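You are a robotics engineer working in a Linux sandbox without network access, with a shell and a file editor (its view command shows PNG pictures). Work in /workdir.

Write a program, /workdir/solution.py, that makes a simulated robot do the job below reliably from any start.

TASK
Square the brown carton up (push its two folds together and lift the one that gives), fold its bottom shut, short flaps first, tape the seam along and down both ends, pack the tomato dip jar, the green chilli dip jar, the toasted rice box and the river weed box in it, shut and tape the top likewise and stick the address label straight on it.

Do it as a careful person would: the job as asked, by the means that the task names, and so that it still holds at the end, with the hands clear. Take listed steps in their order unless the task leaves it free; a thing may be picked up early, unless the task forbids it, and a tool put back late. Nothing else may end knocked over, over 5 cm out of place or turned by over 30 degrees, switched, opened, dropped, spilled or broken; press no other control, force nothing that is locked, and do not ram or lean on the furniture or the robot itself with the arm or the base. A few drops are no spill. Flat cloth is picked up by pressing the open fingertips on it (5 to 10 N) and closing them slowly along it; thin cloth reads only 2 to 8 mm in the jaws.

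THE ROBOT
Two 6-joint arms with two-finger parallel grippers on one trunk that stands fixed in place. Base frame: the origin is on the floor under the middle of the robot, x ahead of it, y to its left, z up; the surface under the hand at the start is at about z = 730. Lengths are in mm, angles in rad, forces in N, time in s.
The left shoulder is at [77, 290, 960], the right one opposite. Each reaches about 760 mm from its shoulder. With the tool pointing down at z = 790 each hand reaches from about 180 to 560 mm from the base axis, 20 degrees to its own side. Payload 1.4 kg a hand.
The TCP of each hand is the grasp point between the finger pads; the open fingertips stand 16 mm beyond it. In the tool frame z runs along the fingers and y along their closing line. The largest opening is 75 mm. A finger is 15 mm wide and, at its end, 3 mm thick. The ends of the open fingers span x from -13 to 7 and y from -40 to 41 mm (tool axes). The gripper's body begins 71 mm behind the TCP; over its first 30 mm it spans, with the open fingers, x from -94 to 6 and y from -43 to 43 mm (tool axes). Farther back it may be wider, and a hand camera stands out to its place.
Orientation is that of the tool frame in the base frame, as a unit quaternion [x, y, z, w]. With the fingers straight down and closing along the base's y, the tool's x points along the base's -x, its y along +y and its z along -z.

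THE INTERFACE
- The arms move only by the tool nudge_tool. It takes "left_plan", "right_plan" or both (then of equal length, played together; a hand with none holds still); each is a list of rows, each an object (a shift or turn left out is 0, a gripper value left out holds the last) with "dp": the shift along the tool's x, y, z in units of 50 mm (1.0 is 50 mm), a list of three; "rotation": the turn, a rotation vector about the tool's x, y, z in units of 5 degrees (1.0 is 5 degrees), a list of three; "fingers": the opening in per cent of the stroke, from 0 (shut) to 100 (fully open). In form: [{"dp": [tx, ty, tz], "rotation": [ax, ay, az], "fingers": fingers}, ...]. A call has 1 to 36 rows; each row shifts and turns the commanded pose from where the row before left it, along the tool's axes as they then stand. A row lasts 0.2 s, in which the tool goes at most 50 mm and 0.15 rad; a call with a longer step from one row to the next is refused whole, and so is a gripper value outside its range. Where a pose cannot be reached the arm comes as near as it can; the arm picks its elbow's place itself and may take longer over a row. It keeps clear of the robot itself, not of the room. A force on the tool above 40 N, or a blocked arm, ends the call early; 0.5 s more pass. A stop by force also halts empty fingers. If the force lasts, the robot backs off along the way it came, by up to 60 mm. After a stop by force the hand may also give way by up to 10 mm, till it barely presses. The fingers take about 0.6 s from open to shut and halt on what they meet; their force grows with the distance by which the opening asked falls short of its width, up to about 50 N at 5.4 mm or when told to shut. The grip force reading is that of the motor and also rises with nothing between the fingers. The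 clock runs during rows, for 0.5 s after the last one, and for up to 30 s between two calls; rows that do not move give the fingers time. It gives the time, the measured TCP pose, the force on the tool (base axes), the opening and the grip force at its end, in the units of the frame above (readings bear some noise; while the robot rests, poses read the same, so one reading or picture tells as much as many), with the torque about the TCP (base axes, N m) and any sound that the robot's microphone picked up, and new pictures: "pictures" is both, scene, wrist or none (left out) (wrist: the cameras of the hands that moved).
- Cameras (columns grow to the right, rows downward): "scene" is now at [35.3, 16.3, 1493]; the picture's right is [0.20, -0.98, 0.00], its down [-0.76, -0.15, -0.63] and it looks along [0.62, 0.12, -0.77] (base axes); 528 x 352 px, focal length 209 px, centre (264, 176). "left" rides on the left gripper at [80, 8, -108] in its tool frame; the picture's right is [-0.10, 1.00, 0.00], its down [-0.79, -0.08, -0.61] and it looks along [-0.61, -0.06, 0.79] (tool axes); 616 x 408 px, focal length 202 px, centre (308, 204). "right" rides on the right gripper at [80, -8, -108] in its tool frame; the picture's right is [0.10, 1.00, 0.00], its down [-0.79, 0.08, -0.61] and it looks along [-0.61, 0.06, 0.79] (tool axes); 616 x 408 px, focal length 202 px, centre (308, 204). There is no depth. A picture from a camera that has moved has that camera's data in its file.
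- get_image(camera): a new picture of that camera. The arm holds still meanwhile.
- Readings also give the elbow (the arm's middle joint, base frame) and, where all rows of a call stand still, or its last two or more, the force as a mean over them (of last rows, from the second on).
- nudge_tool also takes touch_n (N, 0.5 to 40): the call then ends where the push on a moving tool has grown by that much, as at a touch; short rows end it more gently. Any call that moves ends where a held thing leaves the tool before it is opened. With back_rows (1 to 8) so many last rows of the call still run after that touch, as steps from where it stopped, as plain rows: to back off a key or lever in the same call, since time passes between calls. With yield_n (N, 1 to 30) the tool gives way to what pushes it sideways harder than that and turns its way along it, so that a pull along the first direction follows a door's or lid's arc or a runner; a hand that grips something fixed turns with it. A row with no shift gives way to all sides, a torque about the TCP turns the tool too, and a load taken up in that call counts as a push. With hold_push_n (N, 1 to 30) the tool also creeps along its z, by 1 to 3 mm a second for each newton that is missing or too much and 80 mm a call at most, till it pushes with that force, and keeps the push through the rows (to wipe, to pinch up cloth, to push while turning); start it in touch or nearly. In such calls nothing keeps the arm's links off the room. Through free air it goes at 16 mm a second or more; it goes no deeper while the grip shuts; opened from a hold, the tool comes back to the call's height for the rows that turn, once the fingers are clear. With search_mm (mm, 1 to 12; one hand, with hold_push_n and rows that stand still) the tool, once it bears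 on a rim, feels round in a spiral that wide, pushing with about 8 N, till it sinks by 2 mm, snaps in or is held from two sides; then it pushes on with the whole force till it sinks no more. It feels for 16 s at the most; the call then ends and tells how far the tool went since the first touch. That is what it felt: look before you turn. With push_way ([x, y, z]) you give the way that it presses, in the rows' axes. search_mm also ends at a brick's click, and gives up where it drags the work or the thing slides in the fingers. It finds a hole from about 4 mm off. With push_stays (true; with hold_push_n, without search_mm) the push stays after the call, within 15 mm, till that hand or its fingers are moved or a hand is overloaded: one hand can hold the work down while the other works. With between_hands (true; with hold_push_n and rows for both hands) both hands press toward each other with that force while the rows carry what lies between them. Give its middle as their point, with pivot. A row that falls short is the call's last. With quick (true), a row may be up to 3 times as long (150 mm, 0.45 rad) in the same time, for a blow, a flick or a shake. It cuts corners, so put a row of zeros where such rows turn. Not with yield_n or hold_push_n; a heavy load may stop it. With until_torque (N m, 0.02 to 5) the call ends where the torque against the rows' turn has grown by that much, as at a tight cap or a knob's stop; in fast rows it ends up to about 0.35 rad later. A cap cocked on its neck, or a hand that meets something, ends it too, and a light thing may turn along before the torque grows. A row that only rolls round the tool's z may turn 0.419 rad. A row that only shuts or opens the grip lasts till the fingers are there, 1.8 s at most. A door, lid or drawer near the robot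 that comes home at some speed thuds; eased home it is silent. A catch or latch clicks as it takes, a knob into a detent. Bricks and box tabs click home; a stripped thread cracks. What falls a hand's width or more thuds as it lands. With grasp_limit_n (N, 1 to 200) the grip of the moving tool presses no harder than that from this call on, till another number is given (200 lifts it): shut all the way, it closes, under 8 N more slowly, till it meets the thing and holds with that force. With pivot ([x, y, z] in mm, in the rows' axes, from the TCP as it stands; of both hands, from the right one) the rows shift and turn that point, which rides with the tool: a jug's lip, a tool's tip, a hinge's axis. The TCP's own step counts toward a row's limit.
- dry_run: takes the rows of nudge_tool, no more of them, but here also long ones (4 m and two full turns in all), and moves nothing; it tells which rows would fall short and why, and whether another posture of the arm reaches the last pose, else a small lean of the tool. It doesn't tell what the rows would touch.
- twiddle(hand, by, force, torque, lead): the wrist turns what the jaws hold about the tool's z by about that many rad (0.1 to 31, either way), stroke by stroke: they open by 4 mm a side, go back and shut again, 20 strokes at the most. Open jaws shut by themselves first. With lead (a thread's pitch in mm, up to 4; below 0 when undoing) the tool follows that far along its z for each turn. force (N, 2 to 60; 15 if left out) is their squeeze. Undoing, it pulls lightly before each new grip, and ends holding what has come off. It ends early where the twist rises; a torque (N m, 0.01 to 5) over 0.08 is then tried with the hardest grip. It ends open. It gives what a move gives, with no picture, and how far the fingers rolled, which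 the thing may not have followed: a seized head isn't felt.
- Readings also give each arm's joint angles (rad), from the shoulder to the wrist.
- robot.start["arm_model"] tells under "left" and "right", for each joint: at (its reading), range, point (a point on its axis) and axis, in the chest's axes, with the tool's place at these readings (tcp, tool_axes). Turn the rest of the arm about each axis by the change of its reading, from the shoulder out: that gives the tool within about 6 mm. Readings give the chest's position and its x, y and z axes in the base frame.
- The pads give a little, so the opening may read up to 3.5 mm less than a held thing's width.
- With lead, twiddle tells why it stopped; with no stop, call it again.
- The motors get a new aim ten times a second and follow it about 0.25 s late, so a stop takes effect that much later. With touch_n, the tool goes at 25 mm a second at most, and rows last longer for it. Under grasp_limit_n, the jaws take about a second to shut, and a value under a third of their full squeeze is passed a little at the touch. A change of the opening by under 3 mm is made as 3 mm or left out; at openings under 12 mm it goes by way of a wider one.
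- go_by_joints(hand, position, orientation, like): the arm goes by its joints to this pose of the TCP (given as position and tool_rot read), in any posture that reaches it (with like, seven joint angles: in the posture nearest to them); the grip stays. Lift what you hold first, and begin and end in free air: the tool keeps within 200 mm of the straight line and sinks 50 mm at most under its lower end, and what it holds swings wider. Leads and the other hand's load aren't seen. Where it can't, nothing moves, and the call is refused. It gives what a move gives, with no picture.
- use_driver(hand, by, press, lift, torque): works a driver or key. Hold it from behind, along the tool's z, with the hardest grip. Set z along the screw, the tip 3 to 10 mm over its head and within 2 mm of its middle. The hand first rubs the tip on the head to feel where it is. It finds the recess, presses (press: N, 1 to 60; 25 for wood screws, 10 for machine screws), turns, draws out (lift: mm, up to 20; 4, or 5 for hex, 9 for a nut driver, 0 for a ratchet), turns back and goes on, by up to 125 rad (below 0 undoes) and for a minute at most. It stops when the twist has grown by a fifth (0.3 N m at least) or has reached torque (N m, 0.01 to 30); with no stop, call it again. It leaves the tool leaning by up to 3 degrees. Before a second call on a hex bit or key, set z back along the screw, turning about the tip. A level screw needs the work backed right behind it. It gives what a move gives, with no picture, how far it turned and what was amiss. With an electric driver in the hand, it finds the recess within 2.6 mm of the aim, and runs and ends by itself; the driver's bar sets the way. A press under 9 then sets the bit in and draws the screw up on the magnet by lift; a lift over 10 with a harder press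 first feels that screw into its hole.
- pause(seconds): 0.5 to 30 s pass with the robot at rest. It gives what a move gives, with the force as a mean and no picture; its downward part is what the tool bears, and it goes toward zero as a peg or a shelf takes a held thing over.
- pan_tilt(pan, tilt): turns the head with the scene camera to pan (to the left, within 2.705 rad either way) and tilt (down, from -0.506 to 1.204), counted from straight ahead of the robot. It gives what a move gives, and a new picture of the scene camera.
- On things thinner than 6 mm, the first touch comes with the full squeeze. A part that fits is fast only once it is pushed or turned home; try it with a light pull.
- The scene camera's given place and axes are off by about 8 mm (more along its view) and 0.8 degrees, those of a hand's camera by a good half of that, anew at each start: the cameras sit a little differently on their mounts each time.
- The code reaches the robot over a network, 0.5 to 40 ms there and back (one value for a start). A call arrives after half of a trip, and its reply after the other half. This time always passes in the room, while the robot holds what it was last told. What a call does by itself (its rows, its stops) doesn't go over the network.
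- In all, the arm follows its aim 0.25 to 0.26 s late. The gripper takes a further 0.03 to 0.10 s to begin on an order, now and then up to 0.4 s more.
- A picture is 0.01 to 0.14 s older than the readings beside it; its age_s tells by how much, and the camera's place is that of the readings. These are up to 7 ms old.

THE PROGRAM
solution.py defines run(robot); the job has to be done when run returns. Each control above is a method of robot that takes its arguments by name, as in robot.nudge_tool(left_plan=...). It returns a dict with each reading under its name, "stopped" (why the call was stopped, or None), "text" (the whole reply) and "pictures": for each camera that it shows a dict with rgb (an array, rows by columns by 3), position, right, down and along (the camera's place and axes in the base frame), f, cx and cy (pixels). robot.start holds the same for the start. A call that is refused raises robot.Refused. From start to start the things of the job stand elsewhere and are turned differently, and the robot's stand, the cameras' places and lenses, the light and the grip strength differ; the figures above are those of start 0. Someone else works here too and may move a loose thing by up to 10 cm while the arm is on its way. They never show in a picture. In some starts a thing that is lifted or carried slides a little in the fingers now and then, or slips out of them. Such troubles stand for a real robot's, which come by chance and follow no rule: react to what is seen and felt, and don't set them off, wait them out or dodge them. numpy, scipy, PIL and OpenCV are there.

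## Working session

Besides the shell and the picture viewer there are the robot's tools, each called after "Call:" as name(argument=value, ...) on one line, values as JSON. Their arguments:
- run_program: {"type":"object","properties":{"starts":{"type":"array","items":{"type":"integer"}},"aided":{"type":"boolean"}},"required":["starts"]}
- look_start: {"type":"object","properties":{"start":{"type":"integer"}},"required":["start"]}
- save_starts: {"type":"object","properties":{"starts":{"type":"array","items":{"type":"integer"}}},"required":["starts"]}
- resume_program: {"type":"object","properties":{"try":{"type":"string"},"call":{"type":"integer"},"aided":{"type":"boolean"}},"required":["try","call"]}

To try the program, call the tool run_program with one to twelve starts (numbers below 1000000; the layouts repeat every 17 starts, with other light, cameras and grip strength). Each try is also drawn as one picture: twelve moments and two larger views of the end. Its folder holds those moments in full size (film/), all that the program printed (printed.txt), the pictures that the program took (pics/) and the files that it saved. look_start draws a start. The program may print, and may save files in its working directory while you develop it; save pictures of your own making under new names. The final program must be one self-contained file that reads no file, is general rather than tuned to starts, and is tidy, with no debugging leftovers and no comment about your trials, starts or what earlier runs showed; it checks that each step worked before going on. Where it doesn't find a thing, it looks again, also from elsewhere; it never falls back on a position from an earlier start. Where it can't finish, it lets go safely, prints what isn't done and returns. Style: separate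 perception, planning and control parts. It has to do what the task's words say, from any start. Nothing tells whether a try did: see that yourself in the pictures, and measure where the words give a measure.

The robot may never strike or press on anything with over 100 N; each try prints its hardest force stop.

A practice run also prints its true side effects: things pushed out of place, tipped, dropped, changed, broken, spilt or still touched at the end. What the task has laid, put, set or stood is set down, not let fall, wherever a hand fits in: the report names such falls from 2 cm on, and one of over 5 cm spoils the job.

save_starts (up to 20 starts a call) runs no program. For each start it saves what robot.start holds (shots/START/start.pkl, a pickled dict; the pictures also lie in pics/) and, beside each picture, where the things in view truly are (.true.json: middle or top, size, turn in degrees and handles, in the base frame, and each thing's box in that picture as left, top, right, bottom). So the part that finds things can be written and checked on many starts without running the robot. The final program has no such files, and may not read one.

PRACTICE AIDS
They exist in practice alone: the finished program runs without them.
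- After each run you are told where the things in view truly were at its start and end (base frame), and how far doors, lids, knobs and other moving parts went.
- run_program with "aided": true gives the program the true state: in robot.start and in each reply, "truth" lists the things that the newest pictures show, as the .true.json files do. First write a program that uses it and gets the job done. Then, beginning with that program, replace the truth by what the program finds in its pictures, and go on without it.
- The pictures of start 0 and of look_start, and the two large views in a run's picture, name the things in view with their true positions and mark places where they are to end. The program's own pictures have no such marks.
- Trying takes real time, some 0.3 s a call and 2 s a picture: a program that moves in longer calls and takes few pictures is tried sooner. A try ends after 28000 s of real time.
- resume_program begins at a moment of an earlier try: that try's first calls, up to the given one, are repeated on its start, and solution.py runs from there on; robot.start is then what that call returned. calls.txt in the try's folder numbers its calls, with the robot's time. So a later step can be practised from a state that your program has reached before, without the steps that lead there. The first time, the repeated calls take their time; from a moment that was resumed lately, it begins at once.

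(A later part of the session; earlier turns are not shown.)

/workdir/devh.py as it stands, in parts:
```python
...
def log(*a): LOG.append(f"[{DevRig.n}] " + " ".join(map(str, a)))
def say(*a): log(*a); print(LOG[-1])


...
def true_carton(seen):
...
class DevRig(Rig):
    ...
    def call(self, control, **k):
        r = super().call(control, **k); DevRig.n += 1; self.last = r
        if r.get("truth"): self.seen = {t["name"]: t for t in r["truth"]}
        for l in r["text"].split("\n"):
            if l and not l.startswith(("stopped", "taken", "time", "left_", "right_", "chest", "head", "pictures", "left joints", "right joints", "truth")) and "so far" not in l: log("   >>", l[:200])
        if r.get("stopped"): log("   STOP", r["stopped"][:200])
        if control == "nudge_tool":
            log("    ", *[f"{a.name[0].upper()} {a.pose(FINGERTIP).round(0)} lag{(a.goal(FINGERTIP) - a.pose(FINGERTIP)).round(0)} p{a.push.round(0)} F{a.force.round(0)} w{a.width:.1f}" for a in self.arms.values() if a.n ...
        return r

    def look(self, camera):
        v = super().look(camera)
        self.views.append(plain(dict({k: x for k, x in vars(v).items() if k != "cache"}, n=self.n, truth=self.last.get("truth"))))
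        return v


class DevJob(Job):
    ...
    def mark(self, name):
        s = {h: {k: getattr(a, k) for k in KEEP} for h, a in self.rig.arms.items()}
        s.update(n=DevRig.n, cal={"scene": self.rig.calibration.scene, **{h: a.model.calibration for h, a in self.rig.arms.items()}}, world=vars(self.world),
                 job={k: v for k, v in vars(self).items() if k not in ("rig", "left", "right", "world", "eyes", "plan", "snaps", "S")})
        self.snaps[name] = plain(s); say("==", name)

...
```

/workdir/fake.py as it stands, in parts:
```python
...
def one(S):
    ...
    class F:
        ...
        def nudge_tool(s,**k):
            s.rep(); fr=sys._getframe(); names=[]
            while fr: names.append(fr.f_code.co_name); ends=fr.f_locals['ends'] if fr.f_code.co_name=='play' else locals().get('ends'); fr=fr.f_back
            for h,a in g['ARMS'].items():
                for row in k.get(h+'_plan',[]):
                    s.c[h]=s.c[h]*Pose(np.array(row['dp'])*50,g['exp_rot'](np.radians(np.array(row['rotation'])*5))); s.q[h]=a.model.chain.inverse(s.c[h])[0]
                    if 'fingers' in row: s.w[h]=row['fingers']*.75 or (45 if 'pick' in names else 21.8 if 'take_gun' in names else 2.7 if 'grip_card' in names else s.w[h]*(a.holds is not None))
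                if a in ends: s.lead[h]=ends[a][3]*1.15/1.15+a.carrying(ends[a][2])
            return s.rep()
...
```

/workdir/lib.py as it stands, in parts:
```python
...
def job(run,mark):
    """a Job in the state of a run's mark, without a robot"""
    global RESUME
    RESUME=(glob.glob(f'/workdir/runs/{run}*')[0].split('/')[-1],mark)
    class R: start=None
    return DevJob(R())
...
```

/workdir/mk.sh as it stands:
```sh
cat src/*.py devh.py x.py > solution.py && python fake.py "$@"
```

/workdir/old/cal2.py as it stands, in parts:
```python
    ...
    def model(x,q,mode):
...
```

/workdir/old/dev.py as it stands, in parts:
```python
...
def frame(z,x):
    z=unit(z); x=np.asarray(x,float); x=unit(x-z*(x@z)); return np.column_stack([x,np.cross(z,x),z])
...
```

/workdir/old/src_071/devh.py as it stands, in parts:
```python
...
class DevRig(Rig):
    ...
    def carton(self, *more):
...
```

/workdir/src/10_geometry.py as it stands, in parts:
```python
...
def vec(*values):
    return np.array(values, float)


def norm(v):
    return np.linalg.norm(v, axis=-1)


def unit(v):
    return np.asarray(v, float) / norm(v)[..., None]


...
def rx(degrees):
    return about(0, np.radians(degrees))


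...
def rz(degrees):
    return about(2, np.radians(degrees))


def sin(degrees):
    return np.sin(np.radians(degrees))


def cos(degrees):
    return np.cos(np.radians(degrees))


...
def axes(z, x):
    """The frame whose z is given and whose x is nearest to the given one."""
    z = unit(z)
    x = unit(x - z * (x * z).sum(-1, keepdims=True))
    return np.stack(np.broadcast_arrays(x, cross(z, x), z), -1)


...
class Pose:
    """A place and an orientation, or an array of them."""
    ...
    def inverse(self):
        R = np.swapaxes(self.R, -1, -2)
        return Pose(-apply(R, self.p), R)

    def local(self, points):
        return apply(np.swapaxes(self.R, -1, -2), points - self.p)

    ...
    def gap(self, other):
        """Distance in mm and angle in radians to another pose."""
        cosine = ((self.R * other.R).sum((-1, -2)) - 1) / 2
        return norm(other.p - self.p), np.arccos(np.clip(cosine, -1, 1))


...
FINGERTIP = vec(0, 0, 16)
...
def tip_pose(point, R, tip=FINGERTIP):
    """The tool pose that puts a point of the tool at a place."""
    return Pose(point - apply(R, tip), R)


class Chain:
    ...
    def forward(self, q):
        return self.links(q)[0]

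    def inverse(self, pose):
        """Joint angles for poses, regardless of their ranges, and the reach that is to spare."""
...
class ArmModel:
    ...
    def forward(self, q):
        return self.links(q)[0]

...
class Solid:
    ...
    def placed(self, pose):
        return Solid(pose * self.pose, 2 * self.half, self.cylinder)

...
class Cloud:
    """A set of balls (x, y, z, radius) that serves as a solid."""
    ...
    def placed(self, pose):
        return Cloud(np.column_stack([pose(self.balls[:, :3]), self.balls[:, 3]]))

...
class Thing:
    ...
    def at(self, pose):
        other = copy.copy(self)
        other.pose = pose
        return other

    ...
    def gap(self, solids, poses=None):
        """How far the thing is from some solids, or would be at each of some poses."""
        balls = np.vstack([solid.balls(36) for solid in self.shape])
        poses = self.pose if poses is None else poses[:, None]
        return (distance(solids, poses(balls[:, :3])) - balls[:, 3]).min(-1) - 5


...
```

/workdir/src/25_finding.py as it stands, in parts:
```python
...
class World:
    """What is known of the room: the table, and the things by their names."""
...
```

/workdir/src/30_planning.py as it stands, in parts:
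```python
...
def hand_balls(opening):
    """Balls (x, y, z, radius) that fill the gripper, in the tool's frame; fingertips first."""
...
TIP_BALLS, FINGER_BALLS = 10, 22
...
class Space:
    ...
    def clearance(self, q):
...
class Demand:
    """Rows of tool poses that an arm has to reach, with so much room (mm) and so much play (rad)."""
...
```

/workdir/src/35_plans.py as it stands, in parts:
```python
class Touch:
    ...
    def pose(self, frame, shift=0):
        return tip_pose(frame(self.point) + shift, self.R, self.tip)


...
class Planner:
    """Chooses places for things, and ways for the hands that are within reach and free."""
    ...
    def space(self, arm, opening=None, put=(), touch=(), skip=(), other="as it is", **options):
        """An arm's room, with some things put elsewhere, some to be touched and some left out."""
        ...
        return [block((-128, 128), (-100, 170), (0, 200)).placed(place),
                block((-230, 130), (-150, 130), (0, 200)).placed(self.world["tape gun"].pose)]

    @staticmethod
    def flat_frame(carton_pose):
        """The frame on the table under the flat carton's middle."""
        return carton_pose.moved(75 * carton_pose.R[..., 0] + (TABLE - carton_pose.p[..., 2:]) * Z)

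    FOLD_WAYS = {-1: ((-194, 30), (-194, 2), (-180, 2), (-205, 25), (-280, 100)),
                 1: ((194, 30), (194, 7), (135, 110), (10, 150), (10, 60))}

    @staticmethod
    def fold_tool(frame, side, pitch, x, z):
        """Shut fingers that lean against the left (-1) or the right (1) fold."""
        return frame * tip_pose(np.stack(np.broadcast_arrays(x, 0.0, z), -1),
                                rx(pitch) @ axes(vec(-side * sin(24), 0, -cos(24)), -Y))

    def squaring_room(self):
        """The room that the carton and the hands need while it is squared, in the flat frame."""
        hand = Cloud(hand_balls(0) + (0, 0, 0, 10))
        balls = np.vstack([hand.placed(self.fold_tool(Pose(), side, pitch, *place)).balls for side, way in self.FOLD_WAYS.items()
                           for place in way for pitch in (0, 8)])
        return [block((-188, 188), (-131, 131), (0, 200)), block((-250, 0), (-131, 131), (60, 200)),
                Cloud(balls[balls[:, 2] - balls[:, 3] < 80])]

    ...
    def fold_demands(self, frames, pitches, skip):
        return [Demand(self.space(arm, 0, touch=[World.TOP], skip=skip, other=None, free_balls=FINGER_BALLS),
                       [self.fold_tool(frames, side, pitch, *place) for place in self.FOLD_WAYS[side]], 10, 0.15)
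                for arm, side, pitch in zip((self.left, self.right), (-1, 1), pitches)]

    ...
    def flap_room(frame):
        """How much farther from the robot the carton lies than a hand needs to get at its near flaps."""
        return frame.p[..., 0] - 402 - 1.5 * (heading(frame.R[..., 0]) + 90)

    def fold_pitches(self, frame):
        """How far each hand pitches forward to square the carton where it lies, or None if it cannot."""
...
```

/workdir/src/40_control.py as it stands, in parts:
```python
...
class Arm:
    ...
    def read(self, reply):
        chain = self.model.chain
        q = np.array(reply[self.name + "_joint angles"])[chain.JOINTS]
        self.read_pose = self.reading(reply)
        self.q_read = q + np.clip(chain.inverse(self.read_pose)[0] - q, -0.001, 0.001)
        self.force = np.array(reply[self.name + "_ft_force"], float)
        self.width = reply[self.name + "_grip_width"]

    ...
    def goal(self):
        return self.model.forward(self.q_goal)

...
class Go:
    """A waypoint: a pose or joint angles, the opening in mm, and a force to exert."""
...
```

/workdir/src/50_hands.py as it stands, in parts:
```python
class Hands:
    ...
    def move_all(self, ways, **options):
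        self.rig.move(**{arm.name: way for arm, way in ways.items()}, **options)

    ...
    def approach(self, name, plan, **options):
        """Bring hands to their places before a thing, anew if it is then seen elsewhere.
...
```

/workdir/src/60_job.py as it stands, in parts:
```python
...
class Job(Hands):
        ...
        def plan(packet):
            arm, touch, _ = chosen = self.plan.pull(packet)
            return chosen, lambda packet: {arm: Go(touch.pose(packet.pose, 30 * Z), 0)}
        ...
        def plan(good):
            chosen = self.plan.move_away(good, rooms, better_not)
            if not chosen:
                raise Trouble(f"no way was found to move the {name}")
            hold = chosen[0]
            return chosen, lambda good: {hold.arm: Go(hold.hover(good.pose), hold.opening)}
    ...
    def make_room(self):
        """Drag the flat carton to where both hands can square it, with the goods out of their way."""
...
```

Call:
run_program(starts=[5,0,4], aided=true)

```text
start 5: the program ran to its end; ended at 105 s after 82 calls; force stops 0; side effects: carton is still touched; carton left is still touched; picture: runs/073_start5/film.png
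truly, at the start (base frame, mm): brown carton middle [442.0, -131.0, 732.0], turned -83.0 degrees; tomato dip jar middle [474.0, 133.0, 763.0], turned -75.0 degrees; brown carton inside top [400.0, -136.0, 808.0], turned -83.0 degrees; green chilli dip jar middle [381.0, 132.0, 763.0], turned -157.0 degrees; toasted rice box middle [627.0, 25.0, 750.0], turned 73.0 degrees; river weed box middle [582.0, 121.0, 747.0], turned -123.0 degrees; address label middle [736.0, 132.0, 805.0], turned -97.0 degrees; brown carton left bottom flap middle [356.0, -112.0, 738.0], turned to 0.0 degrees (shut 90.0, open 0.0); brown carton front bottom flap middle [356.0, -142.0, 732.0], turned to 0.0 degrees (shut 90.0, open 0.0); brown carton left wall middle [438.0, -101.0, 738.0], turned to 2.0 degrees (shut 90.0, open 0.0); brown carton back bottom flap middle [376.0, -291.0, 741.0], turned to 0.0 degrees (shut 90.0, open 0.0); black die middle [516.0, 440.0, 742.0], turned -90.0 degrees; brass die middle [516.0, 360.0, 742.0], turned -90.0 degrees; brown carton back wall middle [461.0, -280.0, 741.0], turned to 178.0 degrees (shut 90.0, open 0.0); brown carton left top flap middle [520.0, -91.0, 738.0], turned to 0.0 degrees (shut 90.0, open 0.0); brown carton front top flap middle [528.0, -120.0, 732.0], turned to 0.0 degrees (shut 90.0, open 0.0)
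truly, at the end (base frame, mm): brown carton middle [443.0, -137.0, 732.0], turned -83.0 degrees; tomato dip jar middle [474.0, 133.0, 763.0], turned -75.0 degrees; brown carton inside top [401.0, -142.0, 808.0], turned -83.0 degrees; green chilli dip jar middle [381.0, 132.0, 763.0], turned -157.0 degrees; toasted rice box middle [627.0, 25.0, 750.0], turned 73.0 degrees; river weed box middle [582.0, 121.0, 747.0], turned -123.0 degrees; address label middle [736.0, 132.0, 805.0], turned -97.0 degrees; brown carton right wall middle [464.0, -316.0, 734.0], turned to 2.0 degrees (shut 90.0, open 0.0); brown carton left wall middle [440.0, -107.0, 738.0], turned to 2.0 degrees (shut 90.0, open 0.0); brown carton back wall middle [460.0, -286.0, 741.0], turned to 178.0 degrees (shut 90.0, open 0.0); brown carton right bottom flap middle [382.0, -325.0, 734.0], turned to -0.1 degrees (shut 90.0, open 0.0); brown carton left top flap middle [522.0, -97.0, 738.0], turned to 0.0 degrees (shut 90.0, open 0.0); brown carton left bottom flap middle [358.0, -116.0, 738.0], turned to 0.0 degrees (shut 90.0, open 0.0); red tape gun middle [566.0, -437.0, 759.0], turned -1.0 degrees; brown carton back bottom flap middle [375.0, -296.0, 741.0], turned to 0.1 degrees (shut 90.0, open 0.0); brown carton back top flap middle [546.0, -276.0, 741.0], turned to 0.1 degrees (shut 90.0, open 0.0)
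truly, parts that move: brown carton left bottom flap turns from 90 (shut) to 0 (open) degrees: 0 at the start, 0 to 0 on the way, 0 at the end; brown carton front bottom flap turns from 90 (shut) to 0 (open) degrees: 0 at the start, 0 to 0 on the way, -0 at the end; brown carton left wall turns from 90 (shut) to 0 (open) degrees: 2 at the start, 2 to 2.1 on the way, 2 at the end; brown carton back bottom flap turns from 90 (shut) to 0 (open) degrees: 0 at the start, 0 to 0.1 on the way, 0.1 at the end; brown carton back wall turns from 90 (shut) to 0 (open) degrees: 178 at the start, 177.9 to 178 on the way, 178 at the end; brown carton left top flap turns from 90 (shut) to 0 (open) degrees: 0 at the start, 0 to 0 on the way, 0 at the end; brown carton front top flap turns from 90 (shut) to 0 (open) degrees: 0 at the start, 0 to 0 on the way, 0 at the end; brown carton back top flap turns from 90 (shut) to 0 (open) degrees: 0 at the start, 0 to 0.1 on the way, 0.1 at the end
[56] == survey
[57] == room
[82] !! Trouble('the fold did not give') square:2139
calls 82

start 0: the program ran to its end; ended at 182 s after 131 calls; force stops 0; side effects: none; picture: runs/073_start0/film.png
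truly, at the start (base frame, mm): tomato dip jar middle [304.0, 63.0, 763.0], turned -94.0 degrees; brown carton inside top [417.0, -109.0, 808.0], turned -115.0 degrees; green chilli dip jar middle [357.0, 173.0, 763.0], turned 62.0 degrees; toasted rice box middle [507.0, 48.0, 750.0], turned -45.0 degrees; river weed box middle [459.0, 160.0, 747.0], turned -69.0 degrees; address label middle [656.0, 137.0, 805.0], turned -94.0 degrees; brown carton back bottom flap middle [313.0, -225.0, 741.0], turned to 0.0 degrees (shut 90.0, open 0.0); brown carton back wall middle [391.0, -262.0, 741.0], turned to 178.0 degrees (shut 90.0, open 0.0); brown carton front bottom flap middle [377.0, -90.0, 732.0], turned to 0.0 degrees (shut 90.0, open 0.0); brown carton left bottom flap middle [393.0, -64.0, 738.0], turned to 0.0 degrees (shut 90.0, open 0.0); brown carton left wall middle [468.0, -100.0, 738.0], turned to 2.0 degrees (shut 90.0, open 0.0); brown carton back top flap middle [468.0, -299.0, 741.0], turned to 0.0 degrees (shut 90.0, open 0.0); copper die middle [416.0, 280.0, 742.0], turned -90.0 degrees; brown carton front top flap middle [533.0, -164.0, 732.0], turned to 0.0 degrees (shut 90.0, open 0.0); brown carton left top flap middle [542.0, -135.0, 738.0], turned to 0.0 degrees (shut 90.0, open 0.0); brass die middle [416.0, 360.0, 742.0], turned -90.0 degrees
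truly, at the end (base frame, mm): tomato dip jar middle [304.0, 63.0, 763.0], turned -94.0 degrees; brown carton inside top [394.0, -120.0, 808.0], turned -105.0 degrees; green chilli dip jar middle [357.0, 173.0, 763.0], turned 62.0 degrees; toasted rice box middle [507.0, 48.0, 750.0], turned -45.0 degrees; river weed box middle [459.0, 160.0, 747.0], turned -69.0 degrees; address label middle [656.0, 137.0, 805.0], turned -94.0 degrees; black die middle [416.0, 440.0, 742.0], turned -90.0 degrees; brass die middle [416.0, 360.0, 742.0], turned -90.0 degrees; copper die middle [416.0, 280.0, 742.0], turned -90.0 degrees; wing nut middle [511.0, 440.0, 740.0], turned -90.0 degrees; wing nut middle [511.0, 365.0, 740.0], turned -90.0 degrees; noodle press base middle [468.0, 630.0, 818.0], turned -90.0 degrees; hand wheel middle [511.0, 280.0, 737.0], turned -90.0 degrees; brown carton back bottom flap middle [312.0, -253.0, 741.0], turned to 0.0 degrees (shut 90.0, open 0.0)
truly, parts that move: brown carton back bottom flap turns from 90 (shut) to 0 (open) degrees: 0 at the start, 0 to 0 on the way, 0 at the end; brown carton back wall turns from 90 (shut) to 0 (open) degrees: 178 at the start, 178 to 178 on the way, 178 at the end; brown carton front bottom flap turns from 90 (shut) to 0 (open) degrees: 0 at the start, 0 to 0 on the way, 0 at the end; brown carton left bottom flap turns from 90 (shut) to 0 (open) degrees: 0 at the start, 0 to 0.4 on the way, 0.4 at the end; brown carton left wall turns from 90 (shut) to 0 (open) degrees: 2 at the start, 2 to 2 on the way, 2 at the end; brown carton back top flap turns from 90 (shut) to 0 (open) degrees: 0 at the start, 0 to 0.5 on the way, 0.5 at the end; brown carton front top flap turns from 90 (shut) to 0 (open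) degrees: 0 at the start, 0 to 0 on the way, 0 at the end; brown carton left top flap turns from 90 (shut) to 0 (open) degrees: 0 at the start, 0 to 0 on the way, 0 at the end
[56] == survey
[75] == room
[131] !! Trouble('the carton was not found') square:2153 locate:1886
calls 131

start 4: the program ran to its end; ended at 187 s after 145 calls; force stops 0; side effects: ct rice broken; picture: runs/073_start4/film.png
truly, at the start (base frame, mm): brown carton middle [504.0, -125.0, 732.0], turned -82.0 degrees; tomato dip jar middle [374.0, 17.0, 763.0], turned -14.0 degrees; brown carton inside top [462.0, -131.0, 808.0], turned -82.0 degrees; green chilli dip jar middle [457.0, 36.0, 763.0], turned -118.0 degrees; toasted rice box middle [697.0, -185.0, 750.0], turned 14.0 degrees; river weed box middle [583.0, 68.0, 747.0], turned -80.0 degrees; address label middle [690.0, 48.0, 805.0], turned -82.0 degrees; brown carton left bottom flap middle [418.0, -107.0, 738.0], turned to 0.0 degrees (shut 90.0, open 0.0); brown carton front bottom flap middle [418.0, -138.0, 732.0], turned to 0.0 degrees (shut 90.0, open 0.0); brown carton back bottom flap middle [440.0, -286.0, 741.0], turned to 0.0 degrees (shut 90.0, open 0.0); black die middle [516.0, 390.0, 742.0], turned -90.0 degrees; brown carton left wall middle [499.0, -95.0, 738.0], turned to 2.0 degrees (shut 90.0, open 0.0); brass die middle [516.0, 310.0, 742.0], turned -90.0 degrees; brown carton back wall middle [525.0, -273.0, 741.0], turned to 178.0 degrees (shut 90.0, open 0.0); copper die middle [516.0, 230.0, 742.0], turned -90.0 degrees; brown carton left top flap middle [581.0, -83.0, 738.0], turned to 0.0 degrees (shut 90.0, open 0.0)
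truly, at the end (base frame, mm): brown carton middle [449.0, -85.0, 732.0], turned -87.0 degrees; tomato dip jar middle [443.0, -584.0, 763.0], turned -15.0 degrees; brown carton inside top [407.0, -87.0, 808.0], turned -87.0 degrees; green chilli dip jar middle [412.0, -459.0, 763.0], turned -117.0 degrees; toasted rice box middle [631.0, -201.0, 750.0], turned 14.0 degrees; river weed box middle [583.0, 68.0, 747.0], turned -80.0 degrees; address label middle [690.0, 48.0, 805.0], turned -82.0 degrees; brown carton back top flap middle [543.0, -230.0, 741.0], turned to 0.0 degrees (shut 90.0, open 0.0); brown carton front top flap middle [535.0, -81.0, 732.0], turned to 0.0 degrees (shut 90.0, open 0.0); brown carton back wall middle [457.0, -235.0, 741.0], turned to 178.0 degrees (shut 90.0, open 0.0); brown carton left top flap middle [530.0, -51.0, 738.0], turned to 0.0 degrees (shut 90.0, open 0.0); brown carton left wall middle [447.0, -55.0, 738.0], turned to 2.0 degrees (shut 90.0, open 0.0); brown carton back bottom flap middle [371.0, -239.0, 741.0], turned to 0.0 degrees (shut 90.0, open 0.0); carton leaflet middle [849.0, -281.0, 863.0], turned -89.0 degrees; red tape gun middle [557.0, -463.0, 759.0], turned 15.0 degrees; label feeder middle [716.0, 51.0, 767.0], turned -82.0 degrees
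truly, parts that move: brown carton left bottom flap turns from 90 (shut) to 0 (open) degrees: 0 at the start, 0 to 0.3 on the way, 0.3 at the end; brown carton front bottom flap turns from 90 (shut) to 0 (open) degrees: 0 at the start, 0 to 0.1 on the way, 0.1 at the end; brown carton back bottom flap turns from 90 (shut) to 0 (open) degrees: 0 at the start, 0 to 0 on the way, 0 at the end; brown carton left wall turns from 90 (shut) to 0 (open) degrees: 2 at the start, 2 to 2 on the way, 2 at the end; brown carton back wall turns from 90 (shut) to 0 (open) degrees: 178 at the start, 178 to 178 on the way, 178 at the end; brown carton left top flap turns from 90 (shut) to 0 (open) degrees: 0 at the start, 0 to 0 on the way, 0 at the end; brown carton front top flap turns from 90 (shut) to 0 (open) degrees: 0 at the start, 0 to 0 on the way, 0 at the end; brown carton back top flap turns from 90 (shut) to 0 (open) degrees: 0 at the start, 0 to 0 on the way, 0 at the end
[56] == survey
[145] !! Trouble('the grip missed the toasted rice box') make_room:2079 clear:2034 move_away:2063 pick:1941
calls 145
```

```bash
cd /workdir && cat > lg.sh <<'EOF'
#!/bin/sh
# lg.sh run from to : log lines of calls from..to
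awk -v a=$2 -v b=$3 '/^\[[0-9]+\]/{n=substr($1,2)+0} n>=a && n<=b' runs/$1*/log.txt | sed 's/\. / /g; s/\.\]/]/g; s/  */ /g; s/\[ /[/g' | cut -c1-${W:-230}
EOF
chmod +x lg.sh; ./lg.sh 073_start5 57 82 | grep -v "^ \|Trace"; echo; ./lg.sh 073_start4 122 145 | grep -v "^ \|Trace"
```

```text
[57] find [] carton [438 -133 811] yaw -83 Y[99 12 -0] sh 2 | moved [2 -0 -0] | TRUE None
[57] plan fold_pitches 0.0s 0.0 8.0
[57] == room
[57] plan fold_pitches 0.0s 0.0 8.0
[58] L [365 -85 688] lag[-133 516 300] p[0 0 0] F[-3 1 1] w0.0
[59] R [482 -336 697] lag[-338 -210 285] p[0 0 0] F[1 -1 0] w0.0
[62] find ['left', 'right'] carton [435 -133 811] yaw -83 Y[99 13 -0] sh 2 | moved [-3 0 -0] | TRUE carton [442 -131 809] yaw -83 Y[99 13 0] sh 2 
[63] L [421 -11 746] lag[2 -4 -0] p[0 0 0] F[-0 0 -0] w0.0 R [468 -399 747] lag[3 -1 -1] p[0 0 0] F[0 0 1] w0.0
[64] L [419 -15 747] lag[1 -0 -1] p[0 0 0] F[0 0 -0] w0.0 R [470 -399 747] lag[-1 -1 -1] p[0 0 0] F[1 -1 0] w0.0
[65] L [420 -15 746] lag[-0 1 0] p[0 0 0] F[-2 1 -0] w0.0 R [468 -400 746] lag[1 0 -0] p[0 0 0] F[-3 2 0] w0.0
[66] L [420 -17 727] lag[-0 2 20] p[0 0 0] F[-1 2 3] w0.0 R [467 -399 729] lag[2 -0 17] p[0 0 0] F[-2 1 1] w0.0
[67] L [420 -17 730] lag[-0 2 -5] p[0 0 0] F[-0 -0 1] w0.0 R [466 -399 735] lag[3 -0 -10] p[0 0 0] F[-2 -0 -0] w0.0
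[68] R [470 -401 739] lag[-1 1 -0] p[0 0 0] F[3 -2 -1] w0.0
[69] R [469 -398 739] lag[-0 -1 -0] p[0 0 0] F[2 -2 -1] w0.0
[70] R [468 -399 738] lag[1 -0 0] p[0 0 0] F[1 0 -0] w0.0
[71] L [422 -33 731] lag[-2 18 -2] p[0 0 0] F[-1 1 -0] w0.0 R [467 -386 738] lag[2 -14 0] p[0 0 0] F[2 -1 -0] w0.0
[72] L [421 -34 732] lag[1 4 -3] p[0 -3 -1] F[-2 4 -0] w0.0 R [469 -387 741] lag[-2 2 -2] p[-0 3 -0] F[1 -2 0] w0.0
[73] L [421 -34 732] lag[1 3 -3] p[1 -6 -1] F[2 5 2] w0.0 R [469 -387 740] lag[-1 -1 -2] p[-1 6 -0] F[1 -6 -1] w0.0
[74] L [420 -32 731] lag[3 1 -1] p[1 -9 -1] F[-2 10 2] w0.0 R [469 -388 744] lag[-2 0 -3] p[-1 9 -0] F[1 -9 -1] w0.0
[75] L [419 -29 730] lag[3 -1 -1] p[1 -9 -1] F[-2 11 2] w0.0 R [470 -390 753] lag[-2 3 -4] p[-1 9 -1] F[2 -10 -0] w0.0
[76] L [419 -29 729] lag[3 -2 -0] p[1 -9 -1] F[0 10 2] w0.0 R [470 -390 764] lag[-3 4 -8] p[-1 9 -1] F[0 -10 -1] w0.0
[77] L [419 -29 729] lag[3 -2 0] p[1 -9 -1] F[-3 11 1] w0.0 R [470 -388 782] lag[-3 5 -12] p[-1 9 -1] F[2 -10 1] w0.0
[78] L [419 -27 729] lag[3 -3 0] p[1 -7 -1] F[-2 8 2] w0.0 R [470 -384 806] lag[-4 5 -22] p[-1 7 -2] F[4 -11 0] w0.0
[79] L [420 -28 730] lag[2 -2 -0] p[1 -6 -1] F[-2 8 2] w0.0 R [473 -376 829] lag[-8 8 -21] p[-1 6 -2] F[2 -10 1] w0.0
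[80] L [420 -28 730] lag[2 -2 -1] p[0 -4 -1] F[1 5 2] w0.0 R [471 -385 806] lag[-8 32 24] p[-0 4 -1] F[-2 -4 2] w0.0
[81] L [420 -31 730] lag[2 0 -1] p[0 -3 -1] F[1 2 1] w0.0 R [464 -390 766] lag[1 22 42] p[-0 3 -0] F[-2 -2 1] w0.0
[82] L [424 -34 731] lag[-2 3 -1] p[0 -1 -1] F[1 0 2] w0.0 R [464 -386 740] lag[3 4 32] p[-0 1 -0] F[-1 0 -0] w0.0
<run_path>.Trouble: the fold did not give

[82] !! Trouble('the fold did not give') square:2139

[122] R [700 -179 803] lag[-1 -0 -1] p[0 0 0] F[-5 -0 -0] w0.0
[123] R [700 -179 772] lag[-0 -1 30] p[0 0 0] F[-0 -0 0] w0.0
[124] R [696 -179 768] lag[4 -1 4] p[0 0 -2] F[-0 -0 4] w0.0
[125] R [696 -180 767] lag[3 1 5] p[0 0 -4] F[-1 0 4] w0.0
[126] R [670 -185 771] lag[29 5 1] p[-1 -0 -3] F[3 0 4] w0.0
[127] R [644 -191 773] lag[29 6 -0] p[-2 -1 -3] F[5 2 4] w0.0
[128] R [614 -198 773] lag[32 7 -1] p[-3 -1 -3] F[2 1 6] w0.0
[129] R [620 -196 775] lag[-1 -1 -2] p[-2 -0 -2] F[1 -0 3] w0.0
[130] R [619 -197 774] lag[0 0 -0] p[-1 -0 -1] F[2 0 3] w0.0
[131] R [619 -197 773] lag[-0 -0 1] p[0 0 0] F[-3 0 0] w0.0
[132] R [617 -197 799] lag[2 0 -26] p[0 0 0] F[-1 -1 -1] w0.0
[133] find ['right'] toaste [614 -204 730] yaw 14 | moved [0 1 0] | TRUE [([618.0, -203.0, 750.0], 13.0, 0)]
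[133] plan move_away 1.7s Hold(right <[0 0 36] x[5 97 -25] z[20 -26 -94]> 59.0) <[420 108 730] x[-24 97 -0] z[0 0 100]>
[133] plan move_away 0.7s Hold(right <[0 0 36] x[5 97 -25] z[20 -26 -94]> 59.0) <[420 108 730] x[-24 97 -0] z[0 0 100]>
[134] R [620 -206 830] lag[-1 9 -27] p[0 0 0] F[1 0 0] w58.9
[136] find ['right'] toaste [614 -202 730] yaw 14 | moved [0 2 0] | TRUE [([618.0, -203.0, 750.0], 13.0, 0)]
[137] R [601 -191 819] lag[-1 -2 -2] p[0 0 0] F[0 0 -0] w58.9
[138] R [601 -192 818] lag[-1 1 -1] p[0 0 0] F[0 -1 0] w58.9
[139] R [600 -191 817] lag[1 0 0] p[0 0 0] F[-0 -1 -0] w58.9
[140] R [611 -202 762] lag[-11 10 55] p[0 0 0] F[-2 -0 2] w58.9
[141] R [613 -201 770] lag[0 -0 -1] p[0 0 0] F[1 -0 0] w58.9
[142] R [618 -206 748] lag[-4 5 22] p[0 0 0] F[-1 -1 0] w58.9
[143] R [624 -205 757] lag[-5 -1 -6] p[0 0 0] F[-3 -1 4] w29.0
[144] R [624 -204 759] lag[-6 -2 -8] p[0 0 0] F[-1 0 -0] w59.1
[145] R [599 -191 820] lag[19 -14 -70] p[0 0 0] F[0 -0 -1] w59.1
<run_path>.Trouble: the grip missed the toasted rice box

[145] !! Trouble('the grip missed the toasted rice box') make_room:2079 clear:2034 move_away:2063 pick:1941
```

```bash
cd /workdir && ./lg.sh 073_start0 57 112 | grep -v "^ \|Trace"
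```

```text
[57] find [] carton [454 -129 811] yaw -116 Y[90 -43 -0] sh 2 | moved [1 -1 -0] | TRUE None
[57] plan fold_pitches 0.0s None
[57] plan squaring_place 2.1s <[410 -220 730] x[-24 -97 0] z[0 0 100]> 1.0
[57] plan fold_pitches 0.0s None
[57] plan carton_drag 0.2s Touch([-70 -80 8] z[0 0 -100] x[88 48 0]) Touch([35 80 8] z[0 0 -100] x[26 -97 0])
[58] L [271 -175 704] lag[-31 599 280] p[0 0 0] F[-2 3 1] w0.0
[59] R [464 -161 723] lag[-329 -395 264] p[0 0 0] F[-1 -1 0] w0.0
[62] find ['left', 'right'] carton [454 -128 811] yaw -116 Y[90 -43 -0] sh 2 | moved [0 1 -0] | TRUE carton [455 -127 809] yaw -115 Y[90 -43 -0] sh 2 
[63] L [373 -100 769] lag[-1 0 -1] p[0 0 0] F[2 -3 0] w0.0 R [478 -256 768] lag[2 0 -0] p[0 0 0] F[-1 -1 -1] w0.0
[64] L [372 -98 767] lag[0 -1 1] p[0 0 0] F[-2 3 1] w0.0 R [481 -255 768] lag[-2 0 0] p[0 0 0] F[1 1 -0] w0.0
[65] L [373 -98 766] lag[-1 -1 2] p[0 0 0] F[-1 2 -0] w0.0 R [480 -255 768] lag[-0 0 0] p[0 0 0] F[-1 -1 0] w0.0
[66] L [373 -98 767] lag[-0 -1 1] p[0 0 0] F[-0 1 -0] w0.0
[67] L [374 -100 740] lag[-1 1 29] p[0 0 0] F[-0 2 2] w0.0 R [481 -253 738] lag[-2 -2 30] p[0 0 0] F[-2 -1 2] w0.0
[68] L [371 -101 741] lag[1 2 -3] p[0 0 -4] F[2 -2 3] w0.0 R [481 -253 741] lag[-1 -2 -3] p[0 0 -4] F[1 -1 5] w0.0
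[69] L [356 -120 744] lag[17 22 -6] p[-1 -1 -4] F[2 -2 5] w0.0 R [481 -260 742] lag[-2 5 -4] p[0 -2 -4] F[0 2 4] w0.0
[70] L [342 -138 745] lag[15 22 -7] p[-1 -1 -4] F[1 2 4] w0.0 R [480 -266 742] lag[0 5 -4] p[0 -2 -4] F[-2 2 5] w0.0
[71] L [345 -133 747] lag[-3 0 -9] p[0 0 0] F[3 -4 -0] w0.0 R [480 -261 744] lag[0 -5 -6] p[0 0 0] F[-2 -1 0] w0.0
[72] L [342 -132 773] lag[1 -3 -29] p[0 0 0] F[0 0 -1] w0.0 R [477 -263 773] lag[3 -2 -31] p[0 0 0] F[1 0 -1] w0.0
[75] find ['left', 'right'] carton [431 -144 811] yaw -106 Y[96 -27 -0] sh 2 | moved [2 3 -0] | TRUE carton [432 -142 809] yaw -105 Y[96 -26 0] sh 2 
[75] plan fold_pitches 0.0s 8.0 0.0
[75] plan fold_pitches 0.0s 8.0 0.0
[75] == room
[75] plan fold_pitches 0.0s 8.0 0.0
[76] L [486 -14 755] lag[-142 -121 19] p[0 0 0] F[1 -0 1] w0.0
[78] R [348 -414 751] lag[132 149 21] p[0 0 0] F[-1 -1 1] w0.0
[82] find ['left', 'right'] carton [428 -143 811] yaw -106 Y[96 -27 -0] sh 2 | moved [-2 1 -0] | TRUE carton [432 -142 809] yaw -105 Y[96 -26 0] sh 2 
[83] L [458 -27 741] lag[4 -3 5] p[0 0 0] F[1 -1 -0] w0.0 R [356 -403 746] lag[3 0 -0] p[0 0 0] F[1 1 0] w0.0
[84] L [460 -28 746] lag[-0 -1 0] p[0 0 0] F[0 -0 0] w0.0
[85] R [356 -402 747] lag[0 -0 -0] p[0 0 0] F[1 -0 0] w0.0
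[86] L [463 -30 730] lag[-3 1 15] p[0 0 0] F[0 -0 0] w0.0 R [357 -403 730] lag[-1 0 16] p[0 0 0] F[-1 -0 5] w0.0
[87] L [460 -28 733] lag[-0 -1 -8] p[0 0 0] F[-1 0 -0] w0.0 R [354 -401 737] lag[2 -1 -11] p[0 0 0] F[-0 -1 -0] w0.0
[88] R [357 -401 740] lag[-1 -1 -1] p[0 0 0] F[-0 -0 0] w0.0
[89] R [357 -403 741] lag[-0 1 -1] p[0 0 0] F[0 0 -1] w0.0
[90] R [357 -402 741] lag[-1 -1 -1] p[0 0 0] F[-2 1 1] w0.0
[91] L [457 -47 741] lag[3 18 -8] p[0 0 0] F[-2 2 0] w0.0 R [360 -388 740] lag[-4 -14 -0] p[0 0 0] F[-0 -2 -1] w0.0
[92] L [450 -64 745] lag[6 21 -12] p[-1 -3 -0] F[3 -1 -0] w0.0 R [361 -378 745] lag[-0 -10 -5] p[1 3 -0] F[-0 -1 1] w0.0
[93] L [443 -79 748] lag[13 34 -15] p[-2 -6 -0] F[-3 2 -0] w0.0 R [360 -362 752] lag[0 -28 -12] p[2 6 -0] F[-1 1 1] w0.0
[94] L [434 -97 755] lag[22 53 -22] p[-2 -9 -0] F[2 -1 -1] w0.0 R [360 -346 764] lag[-1 -44 -22] p[2 9 -0] F[1 -2 -1] w0.0
[95] L [430 -105 761] lag[26 61 -27] p[-3 -11 -0] F[-3 2 0] w0.0 R [360 -337 776] lag[0 -52 -26] p[3 10 -1] F[1 -2 -1] w0.0
[96] L [429 -106 761] lag[27 62 -28] p[-3 -10 -0] F[-0 -1 0] w0.0 R [361 -336 788] lag[-1 -52 -30] p[3 10 -1] F[1 -0 -2] w0.0
[97] L [435 -101 761] lag[21 57 -28] p[-2 -9 -0] F[0 0 1] w0.0 R [364 -341 799] lag[-3 -45 -29] p[2 9 -1] F[-1 -1 -1] w0.0
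[98] L [440 -88 753] lag[15 44 -20] p[-2 -7 -0] F[-1 1 1] w0.0 R [367 -340 818] lag[-4 -42 -33] p[2 7 -2] F[0 -0 -1] w0.0
[99] L [443 -83 751] lag[13 39 -18] p[-2 -6 -0] F[1 -1 -0] w0.0 R [373 -331 838] lag[-7 -40 -29] p[2 6 -2] F[-0 -1 0] w0.0
[100] L [445 -77 748] lag[11 32 -15] p[-1 -5 -0] F[2 -2 -2] w0.0 R [380 -307 863] lag[-11 -49 -32] p[1 5 -2] F[-2 0 -1] w0.0
[101] L [448 -71 748] lag[8 27 -14] p[-1 -4 -0] F[2 -2 -0] w0.0 R [390 -275 881] lag[-13 -53 -24] p[1 4 -1] F[-1 0 -0] w0.0
[102] L [448 -64 743] lag[8 20 -10] p[-1 -3 -0] F[-3 2 -0] w0.0 R [399 -239 890] lag[-12 -56 -15] p[1 3 -0] F[1 -1 -1] w0.0
[103] L [451 -62 742] lag[5 18 -9] p[-1 -2 -0] F[-0 -0 1] w0.0 R [410 -204 891] lag[-13 -54 -7] p[1 2 -0] F[-1 1 -0] w0.0
[104] L [455 -49 737] lag[1 5 -4] p[-0 -0 -0] F[-2 1 1] w0.0 R [401 -236 858] lag[6 15 23] p[-0 -0 -3] F[0 -1 2] w0.0
[105] L [455 -50 737] lag[1 5 -4] p[-0 -0 -0] F[-0 -0 0] w0.0 R [403 -233 840] lag[1 2 25] p[-0 -0 -3] F[-1 0 0] w0.0
[106] L [485 69 842] lag[-29 -113 -109] p[0 0 0] F[-4 0 0] w0.0
[107] R [403 -235 803] lag[1 4 42] p[-0 -0 -3] F[1 0 2] w0.0
[108] R [402 -235 780] lag[3 4 30] p[-0 -0 -3] F[0 1 0] w0.0
[109] R [403 -234 767] lag[2 3 19] p[-0 -0 -3] F[1 0 1] w0.0
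[110] L [181 432 976] lag[303 -378 -146] p[0 0 0] F[0 -0 0] w0.0
[112] R [393 -248 948] lag[11 16 -178] p[0 0 0] F[-0 0 -0] w0.0
```

```bash
cd /workdir && python - <<'EOF'
p='devh.py'; s=open(p).read()
a=s.index('        if control == "nudge_tool":'); b=s.index('    def look(self, camera)')
s=s[:a]+'''        return r

    def play(self, steps, options):
        try: super().play(steps, options)
        finally: log("    ", *[f"{a.name[0].upper()} {a.pose(FINGERTIP).round(0)} lag{(a.goal(FINGERTIP) - a.pose(FINGERTIP)).round(0)}" + f" p{a.push.round(0)} F{a.force.round(0)}" * bool(a.push.any()) + f" w{a.width:.1f}" for a in steps])

'''+s[b:]
open(p,'w').write(s)
p='src/35_plans.py'; s=open(p).read()
a=s.index("    FOLD_WAYS ="); b=s.index("    def squaring_room")
s=s[:a]+'''    FOLD_HEIGHTS = {-1: 3.0, 1: 9.0}
    FOLD_WAYS = {-1: ((-192, 30), (-192, 3), (-180, 3), (-205, 25), (-280, 100)),
                 1: ((192, 30), (192, 9), (135, 110), (10, 150), (10, 60))}

    @staticmethod
    def fold_tool(frame, side, pitch, x, z, height=None):
        """A waypoint with a fingertip's corner before the left (-1) or the right (1) fold.

        The hand leans, and is so far open that the corner is at that height while the other finger is on the table."""
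        R = rx(pitch) @ rz(-6 * side) @ axes(vec(-side * sin(24), 0, -cos(24)), -Y)
        opening = np.max((height or Planner.FOLD_HEIGHTS[side]) / np.abs(R[..., 2, 1])) - 6
        opening *= opening > 3
        corner = vec(6.5, side * (opening / 2 + 3), 16)
        return Go(frame * tip_pose(vec(x, -10, z), R, corner), opening, at=corner)

'''+s[b:]
s=s.replace('''        hand = Cloud(hand_balls(0) + (0, 0, 0, 10))
        balls = np.vstack([hand.placed(self.fold_tool(Pose(), side, pitch, *place)).balls for side, way in self.FOLD_WAYS.items()
                           for place in way for pitch in (0, 8)])
''','''        legs = [self.fold_tool(Pose(), side, pitch, *place)
                for side, way in self.FOLD_WAYS.items() for place in way for pitch in (0, 8)]
        balls = np.vstack([Cloud(hand_balls(leg.opening) + (0, 0, 0, 10)).placed(leg.to).balls for leg in legs])
''')
s=s.replace('''        return [Demand(self.space(arm, 0, touch=[World.TOP], skip=skip, other=None, free_balls=FINGER_BALLS),
                       [self.fold_tool(frames, side, pitch, *place) for''','''        return [Demand(self.space(arm, 8 + 8 * side, touch=[World.TOP], skip=skip, other=None, free_balls=FINGER_BALLS),
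                       [self.fold_tool(frames, side, pitch, *place).to for''')
open(p,'w').write(s)
EOF
cat > x.py <<'EOF'
RESUME=('073_start*','room')
def main(j):
    L,R=j.left,j.right; H=(3.0,9.0)
    def legs(frame,places,pushes=(None,None)):
        o={}
        for arm,side,pitch,place,push,h in zip((L,R),(-1,1),pitches,places,pushes,H):
            o[arm]=g=Planner.fold_tool(frame,side,pitch,*place,h); g.push=push if push is None else frame.R@push
        return o
    pitches=j.plan.fold_pitches(Planner.flat_frame(j.carton.pose))
    c,_=j.approach('carton',lambda c:(0,lambda c:legs(Planner.flat_frame(c.pose),((-192,18),(192,24)))))
    F=Planner.flat_frame(c.pose); at={a:g.at for a,g in legs(F,((0,0),(0,0))).items()}
    def tips(): return [F.local(a.pose(at[a]))[::2] for a in (L,R)]
    def st(t=''):
        j.rig.look('scene'); tc=true_carton(j.rig.seen); w=[v['now'] for k,v in j.rig.seen.items() if k.endswith('wall') and 'now' in v]
        say(t,*tips(),'d',round(norm(np.subtract(*tips())),1),'gap',[round(a.command.gap(a.read_pose)[0]) for a in (L,R)],'lean',[round(np.degrees(np.arccos(-a.pose.R[2,2]))) for a in (L,R)],'F',[round(norm(a.force)) for a in (L,R)],w[:1], tc and round(np.degrees(tc.pose.R[2,0]),1))
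    st('hover')
    j.move_all(legs(F,((-192,0),(192,6)),(-1.5*Z,-1.5*Z)),speed=30); st('down')
    h=vec(*tips())[:,1]
    j.move_all(legs(F,zip((-179,179),h),(vec(1.5,0,-1.5),vec(-1.5,0,-1.5))),speed=30); st('in')
    foot,fold=tips()
    def push(rise,force):
        place=fold+150*vec(cos(rise)-1,sin(rise)-sin(2.1)); way=unit(vec(foot[0]-place[0],0,foot[1]-place[1]))
        j.move_all(legs(F,(foot,place),(force*vec(-way[0],0,0)-1*Z,force*way)),speed=80); st(f'{rise} {force}')
    for r,f in ((2.1,3.5),(4,5),(6,6),(8,7),(8,8),(8,9),(8,10),(8,11),(8,12),(8,13),(8,14),(8,15),(8,16),(8,17),(8,18)): push(r,f)
EOF
./mk.sh 5
```

```text
5 0s [57] !! TypeError("'NoneType' object is not iterable") approach:1903 <lambda>:2367 legs:2363
```

```bash
cd /workdir && cat > t.py <<'EOF'
from lib import *
j=job('073_start5','room'); P=j.plan; F=P.flat_frame(j.carton.pose)
for p in (0,8,16):
    for d in P.fold_demands(F,(vec(p),vec(p)),['carton']): print(p,d.space.model.inverse(d.space.model.forward(d.q))[1].round(2)*100,d.space.clearance(d.q))
print(P.flap_room(F))
EOF
python t.py
```

```text
0 [[100.  99. 104.  96.  82.]] [[39.9 23.5 34.7 28.1 47.4]]
0 [[41. 46. 34. 45. 74.]] [[  5.3  -9.1  89.3 109.8  98.5]]
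8 [[85. 84. 88. 80. 67.]] [[48.  28.6 38.8 37.1 47.7]]
8 [[61. 67. 53. 64. 75.]] [[  5.7  -4.   96.7 116.7  99.3]]
16 [[71. 70. 74. 66. 53.]] [[52.8 35.9 45.  39.5 48. ]]
16 [[80. 86. 71. 73. 58.]] [[  5.4  -4.6  97.5 121.7  99. ]]
34.329365636279505
```

```bash
cd /workdir && sed -i 's/tip_pose(vec(x, -10, z), R, corner)/tip_pose(vec(x, -28, z), R, corner)/' src/35_plans.py && python t.py | tail -5 && sed -i 's/pitches=j.plan.fold_pitches(Planner.flat_frame(j.carton.pose))/pitches=(0,8)/' x.py && ./mk.sh 5
```

```text
8 [[77. 76. 80. 72. 59.]] [[50.6 32.1 42.  39.7 45. ]]
8 [[65. 71. 56. 66. 66.]] [[  5.   -6.5  95.1 119.6  99.4]]
16 [[63. 63. 67. 59. 45.]] [[53.8 40.8 48.7 40.6 45.4]]
16 [[83. 89. 73. 65. 49.]] [[  4.8  -7.1  95.5 123.9  99. ]]
34.329365636279505
5 0s [57] !! KeyError("local variable ''ends'' is not defined") approach:1906 go:1869 move:1857 move:1662 play:2279 play:1717 call:2271 call:1628 nudge_tool:20
```

```bash
cd /workdir && sed -i 's/tip_pose(vec(x, -28, z), R, corner)/tip_pose(vec(x, -10, z), R, corner)/' src/35_plans.py && sed -i "s/if fr.f_code.co_name=='play' else/if fr.f_code.co_name=='play' and 'ends' in fr.f_locals else/" fake.py && sed -i "s/    pitches=(0,8)/    j.make_room(); j.mark('room2'); pitches=j.plan.fold_pitches(Planner.flat_frame(j.carton.pose)); say(pitches)/" x.py && ./mk.sh 5
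```

```text
5 5s ok calls 117
```

Call:
resume_program(try="073_start5", call=57, aided=true)

```text
start 5: the program ran to its end; ended at 141 s after 83 calls; force stops 0; side effects: carton is still touched; carton right is still touched; carton back is still touched; picture: runs/074_start5/film.png
truly, at the start (base frame, mm): brown carton middle [442.0, -131.0, 732.0], turned -83.0 degrees; tomato dip jar middle [474.0, 133.0, 763.0], turned -75.0 degrees; brown carton inside top [400.0, -136.0, 808.0], turned -83.0 degrees; green chilli dip jar middle [381.0, 132.0, 763.0], turned -157.0 degrees; toasted rice box middle [627.0, 25.0, 750.0], turned 73.0 degrees; river weed box middle [582.0, 121.0, 747.0], turned -123.0 degrees; address label middle [736.0, 132.0, 805.0], turned -97.0 degrees; brown carton left bottom flap middle [356.0, -112.0, 738.0], turned to 0.0 degrees (shut 90.0, open 0.0); brown carton front bottom flap middle [356.0, -142.0, 732.0], turned to 0.0 degrees (shut 90.0, open 0.0); brown carton left wall middle [438.0, -101.0, 738.0], turned to 2.0 degrees (shut 90.0, open 0.0); brown carton back bottom flap middle [376.0, -291.0, 741.0], turned to 0.0 degrees (shut 90.0, open 0.0); black die middle [516.0, 440.0, 742.0], turned -90.0 degrees; brass die middle [516.0, 360.0, 742.0], turned -90.0 degrees; brown carton back wall middle [461.0, -280.0, 741.0], turned to 178.0 degrees (shut 90.0, open 0.0); brown carton left top flap middle [520.0, -91.0, 738.0], turned to 0.0 degrees (shut 90.0, open 0.0); brown carton front top flap middle [528.0, -120.0, 732.0], turned to 0.0 degrees (shut 90.0, open 0.0)
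truly, at the end (base frame, mm): brown carton middle [446.0, -84.0, 732.0], turned -90.0 degrees; tomato dip jar middle [464.0, 170.0, 763.0], turned -75.0 degrees; brown carton inside top [404.0, -84.0, 808.0], turned -90.0 degrees; green chilli dip jar middle [381.0, 132.0, 763.0], turned -157.0 degrees; toasted rice box middle [627.0, 25.0, 750.0], turned 73.0 degrees; river weed box middle [582.0, 121.0, 747.0], turned -123.0 degrees; address label middle [736.0, 132.0, 805.0], turned -97.0 degrees; brown carton left wall middle [446.0, -53.0, 746.0], turned to 8.1 degrees (shut 90.0, open 0.0); brown carton right wall middle [447.0, -264.0, 742.0], turned to 8.1 degrees (shut 90.0, open 0.0); brown carton left bottom flap middle [363.0, -53.0, 746.0], turned to 0.0 degrees (shut 90.0, open 0.0); brown carton left top flap middle [528.0, -52.0, 746.0], turned to 0.0 degrees (shut 90.0, open 0.0); brown carton right bottom flap middle [365.0, -264.0, 742.0], turned to -0.0 degrees (shut 90.0, open 0.0); brown carton back wall middle [447.0, -232.0, 757.0], turned to 171.9 degrees (shut 90.0, open 0.0); brown carton front bottom flap middle [360.0, -85.0, 732.0], turned to 0.1 degrees (shut 90.0, open 0.0); brown carton back bottom flap middle [361.0, -233.0, 757.0], turned to 0.0 degrees (shut 90.0, open 0.0); brown carton back top flap middle [533.0, -232.0, 757.0], turned to 0.0 degrees (shut 90.0, open 0.0)
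truly, parts that move: brown carton left bottom flap turns from 90 (shut) to 0 (open) degrees: 0 at the start, 0 to 0 on the way, 0 at the end; brown carton front bottom flap turns from 90 (shut) to 0 (open) degrees: 0 at the start, 0 to 0.1 on the way, 0.1 at the end; brown carton left wall turns from 90 (shut) to 0 (open) degrees: 2 at the start, 2 to 8.1 on the way, 8.1 at the end; brown carton back bottom flap turns from 90 (shut) to 0 (open) degrees: 0 at the start, 0 to 0 on the way, 0 at the end; brown carton back wall turns from 90 (shut) to 0 (open) degrees: 178 at the start, 171.9 to 178 on the way, 171.9 at the end; brown carton left top flap turns from 90 (shut) to 0 (open) degrees: 0 at the start, 0 to 0 on the way, 0 at the end; brown carton front top flap turns from 90 (shut) to 0 (open) degrees: 0 at the start, 0 to 0.1 on the way, 0.1 at the end; brown carton back top flap turns from 90 (shut) to 0 (open) degrees: 0 at the start, 0 to 0 on the way, 0 at the end
[97] == room2
[97] (np.float64(0.0), np.float64(0.0))
[106] hover [-193.    17.7] [191.8  23.4] d 384.8 gap [2, 2] lean [24, 24] F [1, 2] [2.0] -0.0
[108] down [-195.6   -0.1] [192.6   9.1] d 388.2 gap [8, 7] lean [23, 24] F [4, 3] [2.0] -0.0
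[110] in [-179.7   -0.1] [175.7   9.3] d 355.5 gap [6, 7] lean [23, 24] F [5, 2] [2.0] -0.0
[112] 2.1 3.5 [-178.8   -0.1] [175.4   9.6] d 354.4 gap [15, 20] lean [24, 24] F [3, 5] [2.0] -0.0
[114] 4 5 [-180.    -0.5] [175.7  10.5] d 355.9 gap [24, 28] lean [24, 24] F [7, 7] [2.0] 0.1
[116] 6 6 [-180.    -0.4] [176.   14.2] d 356.4 gap [29, 33] lean [24, 24] F [5, 7] [2.0] 0.7
[118] 8 7 [-180.5   -0.2] [175.8  18.7] d 356.8 gap [35, 38] lean [24, 24] F [7, 7] [2.0] 1.6
[120] 8 8 [-181.2   -1. ] [175.9  19.8] d 357.7 gap [41, 43] lean [23, 24] F [9, 9] [2.0] 1.7
[122] 8 9 [-181.7   -0.9] [176.   21.3] d 358.4 gap [47, 47] lean [23, 24] F [9, 7] [2.0] 2.0
[124] 8 10 [-182.4   -0.9] [176.2  20.2] d 359.1 gap [53, 52] lean [23, 24] F [9, 9] [4.6] 0.7
[126] 8 11 [-182.7   -0.8] [176.2  20.6] d 359.5 gap [59, 57] lean [23, 24] F [11, 12] [6.8] -0.2
[128] 8 12 [-183.2   -1.3] [175.5  20.5] d 359.4 gap [65, 61] lean [23, 24] F [12, 11] [7.0] -0.1
[130] 8 13 [-183.3   -1.7] [176.1  21.2] d 360.1 gap [71, 66] lean [23, 23] F [14, 14] [7.1] -0.1
[132] 8 14 [-184.3   -2.4] [176.6  21.2] d 361.6 gap [77, 71] lean [23, 23] F [17, 15] [7.2] -0.1
[134] 8 15 [-184.7   -2.4] [176.5  22.1] d 362.1 gap [82, 75] lean [23, 23] F [16, 16] [7.6] -0.2
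[136] 8 16 [-184.9   -2.7] [177.1  22.3] d 362.9 gap [88, 80] lean [23, 23] F [18, 17] [7.6] -0.2
[138] 8 17 [-185.4   -2.8] [177.2  23.2] d 363.6 gap [94, 84] lean [22, 23] F [18, 17] [7.9] -0.1
[140] 8 18 [-186.   -3.] [177.5  23.2] d 364.4 gap [100, 89] lean [22, 23] F [19, 18] [8.1] -0.0
calls 140
```

```bash
cd /workdir && python - <<'EOF'
s=open('x.py').read()
s=s.replace("RESUME=('073_start*','room')","RESUME=('074_start*','room2')").replace("j.make_room(); j.mark('room2'); ","").replace("H=(3.0,9.0)","H=(3.0,11.0)")
s=s[:s.index("    for r,f in")]+"    for r,f in ((2.1,3.5),(4,7),(7,10),(8,12),(8,14),(8,16),(8,18),(8,20),(8,22),(8,24),(8,26),(8,28)): push(r,f)\n"
s=s.replace("'lean',[round(np.degrees(np.arccos(-a.pose.R[2,2]))) for a in (L,R)]","'dq',[(np.abs(a.q_command-a.q_read)*100).round(0)[[0,4]] for a in (L,R)]")
open('x.py','w').write(s)
EOF
./mk.sh 5
```

```text
5 0s ok calls 130
```

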